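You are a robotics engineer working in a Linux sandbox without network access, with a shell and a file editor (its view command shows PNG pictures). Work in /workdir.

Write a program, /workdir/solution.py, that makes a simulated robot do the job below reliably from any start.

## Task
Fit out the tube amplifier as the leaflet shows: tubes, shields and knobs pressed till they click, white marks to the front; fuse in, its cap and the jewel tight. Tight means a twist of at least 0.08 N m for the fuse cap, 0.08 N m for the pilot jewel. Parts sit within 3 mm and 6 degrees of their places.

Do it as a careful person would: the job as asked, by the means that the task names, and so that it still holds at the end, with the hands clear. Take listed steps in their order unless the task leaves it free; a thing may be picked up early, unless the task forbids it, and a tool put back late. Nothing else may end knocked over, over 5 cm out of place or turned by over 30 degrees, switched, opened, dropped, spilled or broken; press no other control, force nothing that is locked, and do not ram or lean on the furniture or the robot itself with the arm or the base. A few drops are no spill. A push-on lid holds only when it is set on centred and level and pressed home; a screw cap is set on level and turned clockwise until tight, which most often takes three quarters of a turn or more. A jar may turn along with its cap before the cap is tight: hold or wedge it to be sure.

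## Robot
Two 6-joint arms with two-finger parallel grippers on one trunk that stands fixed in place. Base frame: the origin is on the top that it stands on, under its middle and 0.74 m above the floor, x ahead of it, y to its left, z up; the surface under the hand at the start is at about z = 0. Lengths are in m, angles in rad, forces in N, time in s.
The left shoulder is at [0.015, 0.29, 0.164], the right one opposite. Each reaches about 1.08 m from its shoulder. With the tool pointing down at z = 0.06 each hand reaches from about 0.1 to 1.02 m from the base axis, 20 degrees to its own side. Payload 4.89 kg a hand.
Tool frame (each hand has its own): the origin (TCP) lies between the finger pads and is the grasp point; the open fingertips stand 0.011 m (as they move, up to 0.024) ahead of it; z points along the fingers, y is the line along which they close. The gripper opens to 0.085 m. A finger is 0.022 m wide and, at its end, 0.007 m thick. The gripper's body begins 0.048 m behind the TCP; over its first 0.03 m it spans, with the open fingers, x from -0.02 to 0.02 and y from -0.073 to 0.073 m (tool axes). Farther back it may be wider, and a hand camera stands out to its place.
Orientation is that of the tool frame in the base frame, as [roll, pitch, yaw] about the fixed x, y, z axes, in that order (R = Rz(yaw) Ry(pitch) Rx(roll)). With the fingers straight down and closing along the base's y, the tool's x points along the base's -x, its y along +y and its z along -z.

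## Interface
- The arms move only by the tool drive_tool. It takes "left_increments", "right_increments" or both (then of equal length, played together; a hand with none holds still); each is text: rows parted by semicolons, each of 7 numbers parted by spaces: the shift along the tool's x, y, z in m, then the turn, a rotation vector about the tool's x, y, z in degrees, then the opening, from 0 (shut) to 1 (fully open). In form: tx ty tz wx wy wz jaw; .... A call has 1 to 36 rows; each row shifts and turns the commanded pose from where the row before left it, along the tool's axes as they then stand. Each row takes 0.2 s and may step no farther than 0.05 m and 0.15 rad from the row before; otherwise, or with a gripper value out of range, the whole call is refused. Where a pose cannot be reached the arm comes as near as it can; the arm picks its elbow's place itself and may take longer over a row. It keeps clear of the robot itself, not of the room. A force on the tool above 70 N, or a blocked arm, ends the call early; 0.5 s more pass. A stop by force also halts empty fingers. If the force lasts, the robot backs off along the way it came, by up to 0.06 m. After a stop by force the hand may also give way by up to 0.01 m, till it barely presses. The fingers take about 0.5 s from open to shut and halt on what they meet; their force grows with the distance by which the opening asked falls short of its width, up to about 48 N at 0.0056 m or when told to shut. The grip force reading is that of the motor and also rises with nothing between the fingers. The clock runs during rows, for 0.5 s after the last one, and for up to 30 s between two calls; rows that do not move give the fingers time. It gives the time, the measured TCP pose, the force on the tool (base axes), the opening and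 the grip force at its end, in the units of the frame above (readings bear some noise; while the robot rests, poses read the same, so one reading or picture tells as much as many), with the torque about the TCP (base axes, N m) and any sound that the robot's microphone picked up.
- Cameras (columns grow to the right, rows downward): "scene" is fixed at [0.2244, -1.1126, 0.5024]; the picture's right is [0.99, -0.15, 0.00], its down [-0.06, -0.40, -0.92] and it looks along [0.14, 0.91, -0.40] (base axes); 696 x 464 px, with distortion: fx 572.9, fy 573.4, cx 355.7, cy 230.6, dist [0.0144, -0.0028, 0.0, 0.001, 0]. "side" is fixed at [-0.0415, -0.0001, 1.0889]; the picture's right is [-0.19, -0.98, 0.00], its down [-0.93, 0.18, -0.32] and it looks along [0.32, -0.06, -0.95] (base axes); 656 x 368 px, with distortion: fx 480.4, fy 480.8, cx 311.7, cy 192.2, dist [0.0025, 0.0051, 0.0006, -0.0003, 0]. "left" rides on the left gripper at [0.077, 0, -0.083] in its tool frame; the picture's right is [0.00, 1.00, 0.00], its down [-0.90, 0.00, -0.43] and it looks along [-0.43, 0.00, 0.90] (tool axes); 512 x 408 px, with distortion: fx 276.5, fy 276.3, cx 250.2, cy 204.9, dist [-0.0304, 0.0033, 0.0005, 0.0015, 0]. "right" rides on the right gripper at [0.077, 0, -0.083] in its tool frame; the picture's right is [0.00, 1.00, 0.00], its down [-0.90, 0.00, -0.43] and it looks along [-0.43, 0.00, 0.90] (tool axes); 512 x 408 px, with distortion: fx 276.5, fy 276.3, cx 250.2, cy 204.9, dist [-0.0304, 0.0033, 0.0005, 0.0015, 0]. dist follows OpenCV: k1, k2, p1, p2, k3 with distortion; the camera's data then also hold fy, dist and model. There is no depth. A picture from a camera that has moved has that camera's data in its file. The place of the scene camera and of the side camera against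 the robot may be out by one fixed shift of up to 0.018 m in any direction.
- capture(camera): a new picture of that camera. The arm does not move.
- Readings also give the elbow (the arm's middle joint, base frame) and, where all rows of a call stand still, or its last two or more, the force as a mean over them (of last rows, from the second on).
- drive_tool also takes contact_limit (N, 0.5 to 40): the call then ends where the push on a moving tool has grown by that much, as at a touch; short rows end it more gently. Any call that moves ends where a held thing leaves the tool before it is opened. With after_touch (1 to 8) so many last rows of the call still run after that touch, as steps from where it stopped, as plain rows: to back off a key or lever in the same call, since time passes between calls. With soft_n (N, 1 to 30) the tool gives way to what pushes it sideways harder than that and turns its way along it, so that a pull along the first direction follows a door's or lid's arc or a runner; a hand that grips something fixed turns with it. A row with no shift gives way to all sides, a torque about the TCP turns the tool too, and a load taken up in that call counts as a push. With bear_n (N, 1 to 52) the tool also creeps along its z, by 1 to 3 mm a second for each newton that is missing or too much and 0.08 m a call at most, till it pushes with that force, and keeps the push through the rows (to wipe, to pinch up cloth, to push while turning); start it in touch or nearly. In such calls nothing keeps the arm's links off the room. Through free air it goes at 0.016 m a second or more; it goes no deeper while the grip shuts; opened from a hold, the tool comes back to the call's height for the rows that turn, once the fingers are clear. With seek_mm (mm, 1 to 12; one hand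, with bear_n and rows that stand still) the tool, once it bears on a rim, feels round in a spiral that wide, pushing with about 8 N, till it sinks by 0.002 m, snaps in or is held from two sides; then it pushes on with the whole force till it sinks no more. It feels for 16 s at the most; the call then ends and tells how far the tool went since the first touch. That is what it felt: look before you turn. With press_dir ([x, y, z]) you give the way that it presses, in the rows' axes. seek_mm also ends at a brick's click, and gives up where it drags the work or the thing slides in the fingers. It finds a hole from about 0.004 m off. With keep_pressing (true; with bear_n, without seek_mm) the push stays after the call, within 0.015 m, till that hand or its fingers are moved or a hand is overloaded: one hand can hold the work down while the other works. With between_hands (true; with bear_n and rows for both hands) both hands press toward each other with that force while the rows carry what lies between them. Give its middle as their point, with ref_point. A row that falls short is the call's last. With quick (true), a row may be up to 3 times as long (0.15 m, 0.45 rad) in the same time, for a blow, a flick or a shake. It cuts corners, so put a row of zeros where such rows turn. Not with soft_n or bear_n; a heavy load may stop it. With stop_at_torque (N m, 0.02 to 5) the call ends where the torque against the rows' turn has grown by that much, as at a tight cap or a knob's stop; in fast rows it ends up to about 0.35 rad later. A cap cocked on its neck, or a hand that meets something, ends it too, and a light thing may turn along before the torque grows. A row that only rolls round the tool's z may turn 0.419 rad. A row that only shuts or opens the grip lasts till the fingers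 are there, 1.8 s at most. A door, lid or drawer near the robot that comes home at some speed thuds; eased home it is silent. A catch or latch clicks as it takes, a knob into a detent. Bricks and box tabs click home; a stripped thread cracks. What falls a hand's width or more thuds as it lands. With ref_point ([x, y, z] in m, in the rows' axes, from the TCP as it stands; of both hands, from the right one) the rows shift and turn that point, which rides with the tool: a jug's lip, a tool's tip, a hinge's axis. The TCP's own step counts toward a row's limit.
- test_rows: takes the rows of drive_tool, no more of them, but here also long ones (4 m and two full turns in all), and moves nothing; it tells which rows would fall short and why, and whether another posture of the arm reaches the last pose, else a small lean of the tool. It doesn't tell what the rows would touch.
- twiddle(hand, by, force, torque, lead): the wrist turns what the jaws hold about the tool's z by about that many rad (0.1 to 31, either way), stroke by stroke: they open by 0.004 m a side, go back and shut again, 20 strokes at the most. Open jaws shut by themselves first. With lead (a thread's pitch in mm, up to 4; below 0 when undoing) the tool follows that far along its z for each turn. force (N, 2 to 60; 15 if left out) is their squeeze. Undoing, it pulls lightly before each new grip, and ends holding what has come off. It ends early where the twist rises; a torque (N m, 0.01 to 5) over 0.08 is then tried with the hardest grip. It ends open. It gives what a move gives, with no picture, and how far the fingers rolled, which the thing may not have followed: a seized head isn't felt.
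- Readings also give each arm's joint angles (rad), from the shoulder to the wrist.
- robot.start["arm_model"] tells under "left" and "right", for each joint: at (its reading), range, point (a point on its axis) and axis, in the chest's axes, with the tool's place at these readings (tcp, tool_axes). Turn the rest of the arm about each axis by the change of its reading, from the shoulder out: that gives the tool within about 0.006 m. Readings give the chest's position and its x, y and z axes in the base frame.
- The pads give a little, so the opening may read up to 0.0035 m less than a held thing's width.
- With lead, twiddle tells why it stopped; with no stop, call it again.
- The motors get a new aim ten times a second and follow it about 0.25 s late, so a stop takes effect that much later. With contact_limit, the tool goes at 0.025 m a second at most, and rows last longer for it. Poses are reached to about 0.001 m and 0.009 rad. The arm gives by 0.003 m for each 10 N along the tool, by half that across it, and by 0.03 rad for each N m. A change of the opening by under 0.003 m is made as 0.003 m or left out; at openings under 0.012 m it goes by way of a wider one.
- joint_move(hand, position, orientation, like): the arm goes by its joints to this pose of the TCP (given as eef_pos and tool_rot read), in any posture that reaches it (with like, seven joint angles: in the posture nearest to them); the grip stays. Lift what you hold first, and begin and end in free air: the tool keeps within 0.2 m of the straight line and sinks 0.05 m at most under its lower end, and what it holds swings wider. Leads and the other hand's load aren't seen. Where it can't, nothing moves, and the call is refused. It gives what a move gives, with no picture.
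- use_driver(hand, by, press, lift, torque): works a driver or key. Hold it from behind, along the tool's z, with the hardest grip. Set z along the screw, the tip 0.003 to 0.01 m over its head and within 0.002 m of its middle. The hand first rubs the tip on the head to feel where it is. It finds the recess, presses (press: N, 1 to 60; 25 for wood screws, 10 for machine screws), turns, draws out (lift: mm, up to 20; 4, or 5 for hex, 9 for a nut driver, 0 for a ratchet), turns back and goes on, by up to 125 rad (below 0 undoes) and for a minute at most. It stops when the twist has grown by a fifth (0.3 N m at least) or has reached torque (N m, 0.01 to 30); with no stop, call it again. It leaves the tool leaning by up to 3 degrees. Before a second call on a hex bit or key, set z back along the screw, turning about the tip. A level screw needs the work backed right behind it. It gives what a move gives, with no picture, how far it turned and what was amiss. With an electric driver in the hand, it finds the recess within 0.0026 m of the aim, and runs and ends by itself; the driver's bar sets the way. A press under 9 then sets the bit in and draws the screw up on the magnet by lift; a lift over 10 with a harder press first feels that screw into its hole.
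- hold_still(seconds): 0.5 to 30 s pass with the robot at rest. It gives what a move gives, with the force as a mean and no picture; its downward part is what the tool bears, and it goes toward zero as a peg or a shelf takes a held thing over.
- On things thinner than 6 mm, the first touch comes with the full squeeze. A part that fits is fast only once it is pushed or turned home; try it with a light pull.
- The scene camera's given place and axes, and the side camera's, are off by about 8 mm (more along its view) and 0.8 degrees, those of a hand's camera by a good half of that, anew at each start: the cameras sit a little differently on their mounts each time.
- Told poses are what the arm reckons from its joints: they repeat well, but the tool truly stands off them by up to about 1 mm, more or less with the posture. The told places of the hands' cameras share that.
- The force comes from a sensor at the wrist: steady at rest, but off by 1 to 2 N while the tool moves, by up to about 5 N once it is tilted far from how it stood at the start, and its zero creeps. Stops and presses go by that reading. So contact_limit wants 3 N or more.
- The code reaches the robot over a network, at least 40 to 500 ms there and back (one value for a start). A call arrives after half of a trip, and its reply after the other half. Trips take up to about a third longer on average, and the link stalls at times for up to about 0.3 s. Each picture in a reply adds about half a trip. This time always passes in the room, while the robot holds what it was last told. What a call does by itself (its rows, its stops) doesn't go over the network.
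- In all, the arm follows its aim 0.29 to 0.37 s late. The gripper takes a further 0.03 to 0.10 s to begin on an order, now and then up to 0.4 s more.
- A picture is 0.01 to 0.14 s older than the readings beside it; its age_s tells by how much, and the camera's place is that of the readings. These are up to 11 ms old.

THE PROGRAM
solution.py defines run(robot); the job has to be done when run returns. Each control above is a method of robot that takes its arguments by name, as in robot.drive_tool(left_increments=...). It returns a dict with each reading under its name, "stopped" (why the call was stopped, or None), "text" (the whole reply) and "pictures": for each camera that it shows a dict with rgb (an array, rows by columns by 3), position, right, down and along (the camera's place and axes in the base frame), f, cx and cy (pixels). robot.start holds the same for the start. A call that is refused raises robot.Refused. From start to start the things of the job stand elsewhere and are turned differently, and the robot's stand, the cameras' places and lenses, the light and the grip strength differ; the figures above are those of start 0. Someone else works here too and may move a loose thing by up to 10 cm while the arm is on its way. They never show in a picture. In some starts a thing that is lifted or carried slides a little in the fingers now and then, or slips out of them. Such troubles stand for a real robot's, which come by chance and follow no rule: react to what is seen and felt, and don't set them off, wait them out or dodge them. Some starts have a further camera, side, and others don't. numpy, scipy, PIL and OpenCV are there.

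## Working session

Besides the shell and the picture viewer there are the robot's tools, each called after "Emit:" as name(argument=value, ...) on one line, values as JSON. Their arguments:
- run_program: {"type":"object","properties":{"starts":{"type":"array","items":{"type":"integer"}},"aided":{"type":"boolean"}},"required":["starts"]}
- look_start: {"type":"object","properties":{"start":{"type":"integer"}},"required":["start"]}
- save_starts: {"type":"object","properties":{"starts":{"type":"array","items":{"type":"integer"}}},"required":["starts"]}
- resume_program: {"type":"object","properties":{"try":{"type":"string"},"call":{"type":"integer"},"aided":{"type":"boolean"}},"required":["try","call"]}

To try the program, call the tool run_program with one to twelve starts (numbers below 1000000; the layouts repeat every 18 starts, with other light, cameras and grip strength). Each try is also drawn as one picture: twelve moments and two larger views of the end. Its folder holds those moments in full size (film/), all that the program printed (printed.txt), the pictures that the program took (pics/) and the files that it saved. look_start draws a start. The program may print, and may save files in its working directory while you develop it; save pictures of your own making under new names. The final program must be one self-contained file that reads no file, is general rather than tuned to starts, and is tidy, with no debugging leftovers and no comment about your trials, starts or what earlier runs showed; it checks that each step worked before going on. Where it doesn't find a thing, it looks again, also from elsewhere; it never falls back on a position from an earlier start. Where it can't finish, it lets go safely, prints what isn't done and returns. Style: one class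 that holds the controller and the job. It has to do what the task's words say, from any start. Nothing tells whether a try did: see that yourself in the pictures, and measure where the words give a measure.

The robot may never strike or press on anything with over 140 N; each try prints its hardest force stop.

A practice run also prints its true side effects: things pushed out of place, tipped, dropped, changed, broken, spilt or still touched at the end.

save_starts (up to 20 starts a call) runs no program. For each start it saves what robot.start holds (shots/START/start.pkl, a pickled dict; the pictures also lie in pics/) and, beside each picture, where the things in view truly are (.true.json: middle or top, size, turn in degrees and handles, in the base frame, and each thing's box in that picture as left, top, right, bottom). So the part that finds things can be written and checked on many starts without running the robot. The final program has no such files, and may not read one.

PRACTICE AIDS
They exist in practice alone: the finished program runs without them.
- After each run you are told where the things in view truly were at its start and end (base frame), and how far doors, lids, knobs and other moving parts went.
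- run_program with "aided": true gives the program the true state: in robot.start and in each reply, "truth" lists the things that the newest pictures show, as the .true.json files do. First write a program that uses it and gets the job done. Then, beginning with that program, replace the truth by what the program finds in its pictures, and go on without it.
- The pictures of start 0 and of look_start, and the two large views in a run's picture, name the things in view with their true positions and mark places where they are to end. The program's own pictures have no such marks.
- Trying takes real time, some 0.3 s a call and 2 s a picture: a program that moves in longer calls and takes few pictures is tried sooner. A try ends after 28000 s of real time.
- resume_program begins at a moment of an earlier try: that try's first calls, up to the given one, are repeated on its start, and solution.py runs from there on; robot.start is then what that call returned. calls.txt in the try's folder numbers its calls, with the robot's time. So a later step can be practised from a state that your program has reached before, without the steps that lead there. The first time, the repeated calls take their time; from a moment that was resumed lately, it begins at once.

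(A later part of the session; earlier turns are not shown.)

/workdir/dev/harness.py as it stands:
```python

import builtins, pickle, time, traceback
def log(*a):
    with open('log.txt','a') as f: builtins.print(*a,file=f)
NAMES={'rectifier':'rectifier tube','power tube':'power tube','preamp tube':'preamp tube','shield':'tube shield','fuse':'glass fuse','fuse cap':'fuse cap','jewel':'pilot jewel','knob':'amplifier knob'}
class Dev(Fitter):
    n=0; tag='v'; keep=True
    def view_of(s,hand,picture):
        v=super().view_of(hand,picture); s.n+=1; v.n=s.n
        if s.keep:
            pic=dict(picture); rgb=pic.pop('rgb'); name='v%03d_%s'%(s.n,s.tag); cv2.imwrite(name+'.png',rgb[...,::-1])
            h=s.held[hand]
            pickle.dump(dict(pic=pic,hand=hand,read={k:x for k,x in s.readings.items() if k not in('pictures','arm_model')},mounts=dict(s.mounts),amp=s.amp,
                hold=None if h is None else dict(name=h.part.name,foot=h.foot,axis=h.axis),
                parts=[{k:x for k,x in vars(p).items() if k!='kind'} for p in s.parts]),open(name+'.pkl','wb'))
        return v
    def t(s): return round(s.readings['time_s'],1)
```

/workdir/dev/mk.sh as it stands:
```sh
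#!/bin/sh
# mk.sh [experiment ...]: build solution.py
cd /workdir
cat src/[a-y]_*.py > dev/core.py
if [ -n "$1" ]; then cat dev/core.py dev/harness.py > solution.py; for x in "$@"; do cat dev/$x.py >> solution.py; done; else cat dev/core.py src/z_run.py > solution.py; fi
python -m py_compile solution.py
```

```bash
cd /workdir; cat src/f_survey.py src/g_plan.py
```

```text
    # ---- Surveys and close looks

    def chart(self, view):
        """Lower the clutter map to the lowest rays that reach the bare bench in a picture."""
        self.shades(view)
        bare = np.uint8((view.bench * view.known > 0.5) & ~view.vivid)
        labels = cv2.connectedComponents(cv2.erode(bare, disc(1)), connectivity=4)[1]
        board = list(product(np.linspace(-0.14, 0.14, 8), np.linspace(-0.33, 0.33, 16), [MAT]))
        pixels = self.project(view, self.on_amp(board)).astype(int)
        columns, rows = pixels[((pixels >= 0) & (pixels < bare.shape[::-1])).all(1)].T
        bare = np.float32(np.isin(labels, labels[rows, columns]) & (labels > 0))
        bare = cv2.erode(bare, disc(0 if self.mounts[view.hand].any() else 4))
        rows, columns = np.mgrid[0.5 : CELLS[0] : 2, 0.5 : CELLS[1] : 2]
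        grid = np.stack([rows, columns, 0 * rows], -1) * CELL + [*CORNER, 0]
        lowest = np.full(rows.shape, UNSEEN, np.float32)
        for height in np.arange(0.26, -0.001, -0.01):
            lowest[sample(bare, self.project(view, grid + height * UP)) > 0.5] = max(height, 0)
        self.clutter = np.minimum(self.clutter, lowest.repeat(2, 0).repeat(2, 1))
        self.clutter[self.fixtures() > 0] = 0.0

    @staticmethod
    def hand_for(name):
        return "left" if KINDS[name].rack else "right"

    def sift(self, found, wanted):
        """The best way to share out the wanted parts among the spots where something was found."""
        middles, spots = [], []
        for part in sorted(found, key=lambda part: -part.score):
            if part.score > part.kind.scores[0]:
                gaps = [np.linalg.norm((self.middle(part) - middle)[:2]) for middle in middles]
                if min(gaps, default=1.0) > 0.019:
                    middles.append(self.middle(part))
                    spots.append({part.name: part})
                else:
                    spots[np.argmin(gaps)].setdefault(part.name, part)
        gains = [[spot[name].score if name in spot else 0 for name in wanted] for spot in spots]
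        pairs = zip(*linear_sum_assignment(np.reshape(gains, (len(spots), len(wanted))), True))
        return [spots[row][wanted[column]] for row, column in pairs if gains[row][column]]

    def survey(self, hand, thorough=False):
        """Look over one hand's side of the bench, or all of it, and list its loose parts anew."""
        names = [name for name in KINDS if self.hand_for(name) == hand]
        fitted = [part.name for part in self.parts if part.place is not None]
        wanted = [name for name in names for _ in KINDS[name].places[fitted.count(name) :]]
        names = sorted(set(wanted))
        views, found = [], []
        near, half = LOOKOUTS[hand], len(LOOKOUTS[hand]) // 2
        far = [((x, y * SIDES[hand]), *station) for x, y in HIDEOUTS for station in HIDEOUT_VIEWS]
        for batch in [near + far] if thorough else [near[:half], near[half:], far]:
            for spot, distance, yaw, tilt in batch:
                target = self.on_amp([*spot, MAT])
                view = self.view_from(hand, target, distance, self.amp[2] + yaw, tilt)
                if view is not None:
                    self.chart(view)
                    views.append(view)
            racked = self.detect_racked(views, names)
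            found = self.sift(racked, wanted)
            if len(found) < len(wanted):
                found = self.sift(racked + self.detect(views, names), wanted)
            if len(found) == len(wanted):
                break
        if not views:
            raise RuntimeError("the bench cannot be seen")
        self.parts = found + [part for part in self.parts
                              if part.place is not None or part.name not in names]
        for part in found:
            patch = np.zeros(CELLS, np.float32)
            self.raise_patch(patch, self.body(part), 1.0)
            self.clutter[cv2.dilate(patch, disc(0.014 / CELL)) > 0] = 0.0

    def stands_out(self, eye, part, ground):
        """Whether a part is seen against the bare bench from this place."""
        body = self.shell(part.foot, part.axis, part.kind.radius + 0.003, part.kind.length)
        behind = body - (eye - body) * body[:, 2:] / (eye[2] - body[:, 2:])
        raised = np.where(ground > MAT + 0.001, ground, 0)
        return self.unobstructed(eye, behind, raised).mean() > 0.9

    def close_up(self, hand, part, target, directions):
        """A picture of a point on a part from the first of these yaws and tilts that will do."""
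        ground = self.ground(part)
        backdrop = self.obstacles(0.004, part)
        demands = (True, False) if part.place is None and not part.racked else (False,)
        for plain, (yaw, tilt), distance in product(demands, directions, (0.18, 0.22)):
            eye = target - distance * frame(yaw, tilt) @ SIGHT
            if plain and not self.stands_out(eye, part, backdrop):
                continue
            if self.unobstructed(eye, target + 0.008 * np.eye(3) * [1, 1, -1], ground).all():
                view = self.view_from(hand, target, distance, yaw, tilt)
                if view is not None:
                    return view
        return None

    @staticmethod
    def around(yaw, spread, tilts):
        """Yaws and tilts, those nearest to this yaw first."""
        turns = sorted(range(-spread, spread + 1, 20), key=abs)
        return [(yaw + turn, tilt) for turn in turns for tilt in tilts]

    def adopt(self, part, fits):
        """Take over the pose of the best of these fits; return False if the part is not there."""
        best = max(fits, key=lambda fit: fit.score, default=None)
        if best is None or best.score < part.kind.scores[0] - 0.1:
            return False
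        part.foot, part.axis, part.score = best.foot, best.axis, best.score
        return True

    def locate(self, hand, part, target, directions):
        """Bring a part's place up to date from a close picture, and return that if there is one."""
        for _ in range(3):
            view = self.close_up(hand, part, target, directions)
            if view is None:
                return None
            if part.racked:
                part.foot = self.match([view], part, 0.0015).foot
            if part.racked or self.adopt(part, [self.refine([view], part, 0.012)]):
                return view
            directions = self.around(self.where(hand).yaw + 120, 80, (10, 30, -15))
        raise RuntimeError(f"the {part.name} is no longer where it was seen")

    def find_mark(self, hand, part):
        """Go round an upright part until its white mark shows."""
        target = part.foot + part.kind.mark[2] / 1000 * UP
        yaws = [self.amp[2] - SIDES[hand] * turn for turn in (0, -75, 75, 180, -130, 130)]
        best, foot = 0.0, part.foot
        while yaws and best < 0.08:
            view = self.locate(hand, part, target, self.around(yaws.pop(0), 40, (0, 20, -20, 40)))
            if view is not None:
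                mark, strength = self.read_mark(view, part)
                part.foot = foot
                if strength > max(best + 0.005, 0.03):
                    part.mark, best = mark, strength
                    yaws.insert(0, mark + 180)
        if best < 0.04:
            raise RuntimeError(f"the mark of the {part.name} was not found")

    def find_posture(self, hand, part):
        """See from two sides whether a part stands or lies, and which end is its foot."""
        middle = self.middle(part)
        views, yaw = [], self.amp[2] - SIDES[hand] * 30
        for spread in (160, 60):
            views.append(self.close_up(hand, part, middle, self.around(yaw, spread, (0, 15, -15))))
            yaw = self.where(hand).yaw - SIDES[hand] * 90
        views = [view for view in views if view is not None]
        guesses = self.guesses(middle, -UP, [part.name], self.fixtures())
        if not views or not self.adopt(part, self.best_fits(views, views[0], guesses)):
            raise RuntimeError(f"the {part.name} is no longer where it was seen")
        if part.kind.hole is None:
            return
        if abs(part.axis[2]) < 0.5:
            views = []
            for way in (part.axis, -part.axis):
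                end = self.middle(part) + way * part.kind.length / 2
                directions = self.around(bearing(-way), 20, (-20, -5))
                directions += self.around(bearing(way), 20, (65, 55))
                views.append(self.close_up(hand, part, end, directions))
        if sum(self.read_end(view, part) for view in views if view is not None) < 0:
            part.foot, part.axis = part.foot + part.kind.length * part.axis, -part.axis

    def examine(self, hand, part):
        """Find out from close by what the survey leaves open about a part."""
        part.mark = None
        if not part.racked and (part.score < part.kind.scores[1] or part.axis[2] < 0.5):
            self.find_posture(hand, part)
        if part.kind.mark and part.axis[2] > 0.5:
            self.find_mark(hand, part)
        part.sure = True

    # ---- Grips and where they lead

    @staticmethod
    def endwise(part, yaw):
        """Whether fingers at this yaw close on the two ends of a part."""
        return abs(level(yaw + 90) @ part.axis) > 0.7

    def width_of(self, part, yaw):
        if self.endwise(part, yaw):
            return part.kind.length
        return part.kind.width if part.axis[2] > -0.5 else 2 * part.kind.radius

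    def grasp_of(self, part, yaw, tilt):
        """The pose in which the pads take a part, clear of what it rests on and will stand on."""
        forward = frame(yaw, tilt)[:, 2]
        kind, axis = part.kind, part.axis
        along = abs(forward @ (UP if self.endwise(part, yaw) else axis))
        corner = PAD * (along + np.sqrt(max(1 - along**2, 0.0)))
        spare = max(corner + min(0.0025, kind.radius / 3) - kind.width / 2, 0)
        height = kind.grips[bool(along < 0.99)] + corner
        if self.endwise(part, yaw):
            centre = self.middle(part) + spare * UP
        else:
            centre = part.foot + axis * (height if axis[2] > -0.5 else kind.length - height)
            back = axis * (forward @ axis) - forward
            centre += (axis[2] < 0.5) * spare * back / max(np.linalg.norm(back), 1e-6)
        return pose(centre - (fingertip(self.width_of(part, yaw)) - PAD) * forward, yaw, tilt)

    def hold_of(self, part, point, axes):
        """How a part sits in the hand that takes it at this point, with these axes."""
        yaw = bearing(axes[:, 1]) - 90
        endwise = self.endwise(part, yaw)
        axis = axes.T @ part.axis * ([0, 1, 0] if endwise else [1, 0, 1])
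        axis /= np.linalg.norm(axis)
        middle = axes.T @ (self.middle(part) - point) * [1, 0, 1]
        return Record(part=part, width=self.width_of(part, yaw), axis=axis,
                      foot=middle - axis * part.kind.length / 2,
                      turn=None if part.mark is None else part.mark - yaw,
                      lean=90.0 if endwise else np.degrees(np.arctan2(axis[0], -axis[2])))

    @staticmethod
    def carrying(hold, foot, yaw, tilt):
        """The pose that brings the foot of a held part to this point."""
        return pose(foot - frame(yaw, tilt) @ hold.foot, yaw, tilt)

    def has_room(self, hand, width, poses, ground):
        """Whether the hand has room at these poses to open from a grip of this width."""
        cloud = hand_cloud(width + 2 * GAP)
        return all(self.posture(hand, goal) and self.headroom(hand, goal, cloud, ground) > 0.001
                   for goal in poses)

    def can_go(self, hand, poses):
        return self.in_reach(hand, self.route(hand, poses[0], SPAN), poses[1:])

    @staticmethod
    def approach(grasp):
        """The poses from which the hand looks at a part, goes on and takes it."""
        forward = frame(grasp.yaw, grasp.tilt)[:, 2]
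        return [shifted(grasp, -share * STANDOFF * forward) for share in (1.0, 0.6, 0.3, 0.0)]

    def grasps(self, hand, part, ground):
        """The grips for which there is room round a part, the likeliest first, with their holds."""
        if abs(part.axis[2]) < 0.5:
            tilts = (45, -45, -30, 60, -20, 30, -60, 0, 15)
            turns = (0, 180) if part.kind.rack else (0, 180, 90, -90)
            yaws = [bearing(part.axis) + turn for turn in turns]
        else:
            tilts = (0, 15, -15, 30, -30, 45, -45) if part.axis[2] > 0 else (45, -45, -30, 60)
            first = self.amp[2] if part.mark is None else part.mark + 180
            yaws = [first + turn for turn in sorted(range(-165, 181, 15), key=abs)]
        for tilt, yaw in product(tilts, yaws):
            grasp = self.grasp_of(part, yaw, tilt)
            if self.has_room(hand, self.width_of(part, yaw), self.approach(grasp)[::-1], ground):
                yield grasp, self.hold_of(part, grasp.point, frame(yaw, tilt))

    def seatings(self, hand, hold, place, ground):
        """The poses in which the hand can put what it holds into a place on the amplifier."""
        kind = hold.part.kind
        if abs(hold.lean) > (50 if kind.rack else 3):
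            return
        turns = sorted(range(-165, 181, 15), key=abs) if hold.turn is None else [180 - hold.turn]
        foot = self.on_amp([*place, kind.home])
        for turn in turns:
            goal = self.carrying(hold, foot, self.amp[2] + turn, hold.lean)
            sweep = [shifted(goal, 0, swing) for swing in (-10, 0, 10)]
            if self.has_room(hand, hold.width, sweep, ground):
                yield goal

    def clearings(self, hand, part):
        """Points on the bare mat or table where a part can be set down, the roomiest first."""
        ground = self.obstacles(0.0, part)
        board = self.fixtures() > 0
        flat = np.where(board, abs(ground - MAT) < 0.001, ground < 0.001)
        flat &= cv2.morphologyEx(np.uint8(board), cv2.MORPH_GRADIENT, disc(0.02 / CELL)) == 0
        room = cv2.distanceTransform(np.uint8(ground < MAT + 0.009), cv2.DIST_L2, 5) * CELL
        points = np.dstack([*np.mgrid[: CELLS[0], : CELLS[1]] * CELL, ground]) + [*CORNER, 0]
        local = (points - self.on_amp([0, 0, 0])) @ spin(self.amp[2])
        beside = local[..., 1] * SIDES[hand] > 0.2
        reach = np.linalg.norm((points - self.bases[hand])[..., :2], axis=-1)
        good = flat & (room > 0.035) & (points[..., 0] > OWN_ROOM + 0.06) & (reach > 0.3)
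        good &= (abs(local[..., 0]) < 0.26) & (abs(local[..., 1]) < 0.42)
        merit = np.minimum(room, 0.07) - 0.08 * abs(reach - 0.42) + 0.03 * beside
        merit[~good] = -1.0
        for _ in range(8):
            best = np.unravel_index(merit.argmax(), merit.shape)
            if merit[best] > -1:
                yield points[best]
                merit[np.linalg.norm(points - points[best], axis=-1) < 0.04] = -1.0

    def stagings(self, hand, hold, upright, clearings, ground):
        """The poses that set a held part down, upright or lying, so that a better grip follows."""
        part = hold.part
        tilts = [hold.lean] if upright else [wrap(hold.lean + 90), wrap(hold.lean - 90)]
        tilts = [tilt for tilt in tilts if abs(tilt) < 72]
        for spot, tilt, turn in product(clearings, tilts, sorted(range(-150, 181, 30), key=abs)):
            yaw = self.amp[2] + turn
            rest = self.resting(part.name, spot, frame(yaw, tilt) @ hold.axis, spot[2])
            goal = self.carrying(hold, rest.foot, yaw, tilt)
            if self.has_room(hand, hold.width, [goal], ground):
                leans = (abs(later.lean) for _, later in self.grasps(hand, rest, ground))
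                if any(lean < (3 if upright else 62) for lean in leans):
                    yield goal

    def destinations(self, hand, hold, place, aim, clearings, ground):
        """The poses that bring a held part home, or set it down upright or lying."""
        if aim == "home":
            return self.seatings(hand, hold, place, ground)
        return self.stagings(hand, hold, aim == "upright", clearings, ground)

    def reachable(self, hand, goals):
        """The first of these poses to which the hand can go, or None."""
        return next((goal for goal in islice(goals, 12) if self.can_go(hand, [goal])), None)

    def plan(self, hand, part, place):
        """A grip on a part, and what to do in it: go home if possible, else make a better grip."""
        clearings = list(self.clearings(hand, part))
        aims = ["home", "lying"] if part.kind.rack else ["home", "upright", "lying"]
        grounds = [self.obstacles(margin, part) for margin in (0.008, 0.004, 0.002)]
        refused = set()
        for aim, ground in product(aims[: 1 if part.racked or part.place else 3], grounds):
            for grasp, hold in self.grasps(hand, part, ground):
                key = round(grasp.yaw), grasp.tilt
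                goals = self.destinations(hand, hold, place, aim, clearings, grounds[1])
                first = None if key in refused else next(goals, None)
                if first is None:
                    continue
                if not self.can_go(hand, self.approach(grasp) + [shifted(grasp, CRUISE * UP)]):
                    refused.add(key)
                elif self.reachable(hand, chain([first], goals)) is not None:
                    return grasp, aim
        raise RuntimeError(f"there is no way to take the {part.name}")
```

```bash
cd /workdir; cat src/h_handle.py src/i_job.py src/z_run.py
```

```text
    # ---- Taking, setting down and putting in

    def holding(self, hand, width):
        return abs(self.opening(hand) - width) < 0.003

    def clicked(self):
        return self.sounds.rfind("snap") > self.sounds.rfind("pop")

    def take(self, hand, part, grasp):
        """Go to a part and shut the fingers on it."""
        poses = self.approach(grasp)
        width = self.width_of(part, grasp.yaw)
        jaw = width + 2 * GAP
        self.go(hand, poses[0], jaw)
        self.move(hand, poses[1:2])
        self.feel(hand, grasp)
        if np.linalg.norm(self.measured(hand)[0] - grasp.point) < 0.004:
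            self.pause(hand, jaw=0.0)
            if self.holding(hand, width):
                self.held[hand] = self.hold_of(part, *self.measured(hand))
                self.held[hand].taken = grasp
                return
            self.pause(hand, jaw=jaw)
        self.move(hand, poses[:1], step=0.01)
        raise RuntimeError(f"the fingers missed the {part.name}")

    def unclasp(self, hand):
        """Open the fingers; with the load gone, the hand stands where it was last told."""
        self.pause(hand, 2, jaw=self.held[hand].width + 2 * GAP)
        self.aims[hand] = self.measured(hand)[0], self.aims[hand][1]

    def release(self, hand, place=None):
        """Open the fingers and lift them off the part."""
        hold = self.held[hand]
        part = hold.part
        if place is not None:
            part.foot, part.axis = self.on_amp([*place, part.kind.home]), UP
        if hold.turn is not None:
            part.mark = self.where(hand).yaw + hold.turn
        part.place = place
        self.unclasp(hand)
        self.held[hand] = None
        self.rise(hand, 0.04, step=0.015)

    def check_turn(self, hand, view):
        """See where the mark of a held part stands, since the part may turn in the fingers."""
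        hold = self.held[hand]
        point, axes = self.measured(hand)
        aloft = Record(kind=hold.part.kind, foot=point + axes @ hold.foot)
        mark, strength = self.read_mark(view, aloft)
        slid = wrap(mark - bearing(axes[:, 1]) + 90 - hold.turn)
        if strength > 0.12 and abs(slid) < 45:
            hold.turn += slid

    def last_look(self, hand, part, grasp):
        """Look at a loose part once more; return the grip set right, or None if it has no room."""
        directions = [(grasp.yaw, np.clip(grasp.tilt, -15, 30))]
        directions += self.around(grasp.yaw, 160, (10, 30, -15))
        top = self.middle(part) + abs(part.axis[2]) * part.kind.length / 4 * UP
        view = self.locate(hand, part, top, directions)
        if view is None:
            raise RuntimeError(f"the {part.name} cannot be seen")
        if part.mark is not None:
            mark, strength = self.read_mark(view, part)
            part.mark = mark if strength > 0.14 else part.mark
        turn = wrap(4 * (bearing(part.axis) - grasp.yaw)) / 4 if abs(part.axis[2]) < 0.5 else 0
        grasp = self.grasp_of(part, grasp.yaw + turn, grasp.tilt)
        width = self.width_of(part, grasp.yaw)
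        free = self.has_room(hand, width, self.approach(grasp), self.obstacles(0.0, part))
        return grasp if free else None

    def pick(self, hand, part, grasp):
        """Take a part and lift it; return False if it is fast."""
        self.take(hand, part, grasp)
        if part.place is not None and self.feel(hand, shifted(grasp, 0.01 * UP)):
            self.move(hand, [grasp])
            return False
        self.rise(hand, 0.03, step=0.01)
        return True

    def set_down(self, hand, goal):
        """Lower a held part until it touches the bench, and let go of it."""
        hold = self.held[hand]
        part = hold.part
        self.go(hand, shifted(goal, 0.025 * UP))
        if not self.feel(hand, shifted(goal, -0.006 * UP)):
            raise RuntimeError(f"the {part.name} met nothing to rest on")
        axes = frame(goal.yaw, goal.tilt)
        part.foot, part.axis = goal.point + axes @ hold.foot, axes @ hold.axis
        part.sure, part.score = False, 0.0
        self.release(hand)

    def rim(self, foot):
        """How far over this point a part's foot first meets its hole or its post."""
        return max(self.height_at(self.ground(), foot) - foot[2], 0.0)

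    def sink(self, hand, goal, entry):
        """Lower a held part into a hole whose rim is this much higher; return whether it is in."""
        hold = self.held[hand]
        down = [float(share) for share in -frame(goal.yaw, goal.tilt)[2]]
        near = min(0.0035, 0.6 * entry)

        def short():
            return self.measured(hand)[0][2] - goal.point[2]

        for turn in (0, 16, -16) if hold.turn is not None and hold.part.kind.rack else (0, 0, 0):
            self.move(hand, [shifted(goal, (entry + 0.016) * UP, turn)])
            self.feel(hand, shifted(goal, -0.003 * UP, turn))
            first = short()
            if first < near:
                return True
            stopped = self.pause(hand, bear_n=8, seek_mm=4, press_dir=down) or ""
            entered = short() < 0.0075 or first - short() > 0.004
            if short() < max(near, entry / 2) or "held" in stopped and entered:
                return True
            self.rise(hand, 0.012, step=0.012)
        return False

    def insert(self, hand, place, goal):
        """Carry a held part to its place on the amplifier and lower it in."""
        hold = self.held[hand]
        part, kind = hold.part, hold.part.kind
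        entry = self.rim(self.on_amp([*place, kind.home]))
        self.go(hand, shifted(goal, (entry + 0.06) * UP))
        view = self.look(hand)
        if hold.turn is not None and kind.rack:
            self.check_turn(hand, view)
        self.track_amp(hand, view)
        yaw = goal.yaw if hold.turn is None else self.amp[2] + 180 - hold.turn
        goal = self.carrying(hold, self.on_amp([*place, kind.home]), yaw, hold.lean)
        if np.linalg.norm((self.where(hand).point - goal.point)[:2]) > 0.008:
            self.go(hand, shifted(goal, (entry + 0.06) * UP))
        if not self.holding(hand, hold.width):
            raise RuntimeError(f"the {part.name} slipped out of the fingers")
        self.sounds = ""
        if not self.sink(hand, goal, entry):
            raise RuntimeError(f"the {part.name} would not go in")

    def put_back(self, hand):
        """Return a held part to where it was taken."""
        hold = self.held[hand]
        part = hold.part
        if part.racked or part.place is not None:
            goal = hold.taken
            entry = self.rim(part.foot)
            self.go(hand, shifted(goal, (entry + 0.03) * UP))
            if not self.sink(hand, goal, entry):
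                self.feel(hand, goal)
            self.release(hand, part.place)
        else:
            self.set_down(hand, hold.taken)

    # ---- Making fast

    def upright_grasp(self, hand, part, turn):
        """A straight grip on a part on the amplifier, with room for this turn."""
        ground = self.obstacles(0.004, part)
        for yaw in sorted(range(-165, 181, 15), key=abs):
            grasp = self.grasp_of(part, self.amp[2] + yaw - turn / 2, 0)
            sweep = [shifted(grasp, 0, share * turn) for share in (0, 0.5, 1)]
            if self.has_room(hand, part.kind.width, sweep, ground) and self.can_go(hand, sweep):
                return grasp
        raise RuntimeError(f"there is no room for the hand at the {part.name}")

    def align(self, hand, part):
        """Turn a part in its place until its white mark is seen to face the front."""
        for _ in range(5):
            target = part.foot + part.kind.mark[2] / 1000 * UP
            tilts = (-10, 5) if part.kind.rack else (15, 0)
            view = self.close_up(hand, part, target, self.around(self.amp[2], 40, tilts))
            if view is None:
                break
            self.track_amp(hand, view)
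            part.mark, strength = self.read_mark(view, part)
            turn = wrap(self.amp[2] + 180 - part.mark)
            if strength < 0.1:
                break
            if abs(turn) < (4.5 if self.clicked() else 1.6):
                return
            turn = np.clip(turn, -60, 60)
            self.take(hand, part, self.upright_grasp(hand, part, turn))
            goal = shifted(self.where(hand), 0, turn)
            if self.clicked():
                self.rise(hand, 0.024, step=0.004)
                if not self.sink(hand, goal, self.rim(part.foot)):
                    raise RuntimeError(f"the {part.name} would not go back in")
            else:
                self.play(hand, self.rows(hand, [goal], turn=3.0), stop_at_torque=0.3)
            self.release(hand, part.place)
        raise RuntimeError(f"the mark of the {part.name} could not be brought to the front")

    def press(self, hand, part):
        """Press on a part with shut fingers, harder and harder, until it clicks."""
        yaw = self.upright_grasp(hand, part, 0).yaw
        goal = pose(part.foot + (part.kind.length + fingertip(0)) * UP, yaw)
        self.go(hand, shifted(goal, 0.015 * UP), jaw=0.0)
        self.feel(hand, shifted(goal, -0.003 * UP))
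        for force in (15, 25, 33, 41, 50):
            if not self.clicked():
                self.pause(hand, 6, bear_n=force)
        self.move(hand, [shifted(goal, 0.03 * UP)])

    def snap(self, hand, part):
        """Press a part home with its mark to the front; return whether it clicked."""
        for _ in range(3):
            if part.kind.mark:
                self.align(hand, part)
            if self.clicked():
                break
            self.press(hand, part)
            if not self.clicked():
                break
        return self.clicked()

    def twist(self, hand):
        """The torque against a clockwise turn."""
        return self.readings[hand + "_wrist_torque"][2]

    def swing(self, hand, part):
        """The poses between which the hand has room to turn a part in its place."""
        middle = self.grasp_of(part, self.where(hand).yaw, 0)
        ground = self.obstacles(0.002)
        ends = []
        for way in (1, -1):
            turns = [shifted(middle, 0, way * angle) for angle in range(10, 45, 5)]
            free = takewhile(lambda end: self.has_room(hand, part.kind.width, [end], ground), turns)
            ends.append([turns[0], *free][-1])
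        return ends

    def tighten(self, hand, last, zero):
        """Turn on by small steps, as far as a pose; return whether the part is tight by then."""
        twists = []
        while wrap(self.where(hand).yaw - last.yaw) > 2 and len(twists) < 9:
            rows = self.rows(hand, [shifted(self.where(hand), 0, -3)], turn=1.5)
            self.play(hand, rows + [([0.0] * 6, rows[-1][1])])
            twists.append(self.twist(hand) - zero)
            if min(twists[-2:]) > SEATED:
                return True
        return len(twists) > 5 and min(twists[-4:]) > TIGHT

    def screw(self, hand, place):
        """Screw a held part on, stroke by stroke, and let go; return whether it is tight."""
        part = self.held[hand].part
        kind = part.kind
        part.foot, part.axis, part.place = self.on_amp([*place, kind.home]), UP, place
        first, last = self.swing(hand, part)
        snug, tight, zero = False, False, self.twist(hand)
        for _ in range(int(1500 / (first.yaw - last.yaw))):
            if snug:
                snug, tight = False, self.tighten(hand, last, zero)
            else:
                rows = self.rows(hand, [pose(self.where(hand).point, last.yaw)], turn=6.0)
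                stopped = self.play(hand, rows, bear_n=4, stop_at_torque=0.2)
                snug = bool(stopped) or self.twist(hand) - zero > SNUG
            if tight:
                break
            self.unclasp(hand)
            self.move(hand, [first])
            zero = self.twist(hand)
            self.pause(hand, 1, jaw=0.0)
            if not self.holding(hand, kind.width):
                break
        self.release(hand, place)
        return tight

    # ---- The job

    def fit(self, hand, part, place):
        """Bring a part to a place, by way of better grips if need be, and make it fast there."""
        for _ in range(7):
            if not part.sure:
                self.examine(hand, part)
            grasp, aim = self.plan(hand, part, place)
            if part.place is None:
                grasp = self.last_look(hand, part, grasp)
            if grasp is None:
                continue
            if not self.pick(hand, part, grasp):
                if part.name in SCREWED:
                    return self.screw(hand, part.place)
                self.release(hand, part.place)
                return True
            hold, clearings = self.held[hand], list(self.clearings(hand, part))
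            for margin in (0.004, 0.002):
                goals = self.destinations(hand, hold, place, aim, clearings, self.obstacles(margin))
                goal = self.reachable(hand, goals)
                if goal is not None:
                    break
            else:
                raise RuntimeError(f"there is nowhere to take the {part.name}")
            if aim != "home":
                self.set_down(hand, goal)
                continue
            self.insert(hand, place, goal)
            if part.name in SCREWED:
                return self.screw(hand, place)
            self.release(hand, place)
            return part.name == "fuse" or self.snap(hand, part)
        raise RuntimeError(f"the {part.name} could not be stood up")

    def open_places(self, name):
        filled = [part.place for part in self.parts if part.name == name and part.done]
        return [place for place in KINDS[name].places if place not in filled]

    def choose(self, name):
        """The next part of a kind, and the place in which to try it."""
        parts = [part for part in self.parts if part.name == name and not part.done]
        if not parts:
            raise RuntimeError(f"no {name} was found")
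        parts.sort(key=lambda part: part.first_x)
        pairs = sorted(zip(parts, self.open_places(name)), key=lambda pair: pair[0].axis[2] < 0.5)
        pairs = [pair for pair in pairs if pair[0].place is not None] or pairs
        part, place = pairs[self.mishaps % len(pairs)]
        if name != "shield":
            return part, part.place or place
        return part, min([place] + self.open_places(name), key=part.tried.count)

    def let_go(self, hand):
        """Put back what the hand still holds, and get it clear."""
        hold = self.held[hand]
        if hold is not None and self.holding(hand, hold.width):
            self.put_back(hand)
        self.held[hand] = None
        here = self.where(hand)
        out = level(bearing(here.point - self.bases[hand]))
        for shift in (0.05 * UP, 0.04 * UP + 0.03 * out, 0.01 * UP + 0.06 * out):
            if self.in_reach(hand, [shifted(here, shift)]):
                return self.move(hand, [shifted(here, shift)], step=0.015)

    def fit_all(self, name):
        """Fill each place of a kind, looking over the bench anew after any mishap."""
        hand = self.hand_for(name)
        self.use(hand)
        if self.amp is None:
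            self.find_amp(hand)
        if not self.mounts[hand].any():
            self.calibrate(hand)
            self.survey(hand)
        self.mishaps = 0
        for _ in range(14):
            if not self.open_places(name):
                return
            try:
                part, place = self.choose(name)
                part.done = self.fit(hand, part, place)
                part.tried = part.tried + [place]
            except (RuntimeError, self.robot.Refused) as trouble:
                self.mishaps += 1
                if self.mishaps > 6:
                    raise
                print(f"Looking again, since {trouble}.")
                self.let_go(hand)
                self.survey(hand, thorough=self.mishaps == 3)
        raise RuntimeError(f"a {name} would not hold in its place")

    def work(self):
        """Fit the parts in the leaflet's order, and take the hands away."""
        try:
            for name in KINDS:
                self.fit_all(name)
            print("The amplifier is fitted out.")
        except (RuntimeError, self.robot.Refused) as trouble:
            counts = {name: len(self.open_places(name)) for name in KINDS}
            missing = ", ".join(f"{count} x {name}" for name, count in counts.items() if count)
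            print(f"Gave up, since {trouble}. Not fitted: {missing}.")
        for hand in SIDES:
            try:
                self.let_go(hand)
                self.park(hand)
            except (RuntimeError, self.robot.Refused) as trouble:
                print(f"The {hand} hand is not clear, since {trouble}.")


def run(robot):
    Fitter(robot).work()
```

```bash
cd /workdir; sh dev/mk.sh; tail -5 solution.py; cp solution.py dev/final_040.py
```

```text
                print(f"The {hand} hand is not clear, since {trouble}.")


def run(robot):
    Fitter(robot).work()
```

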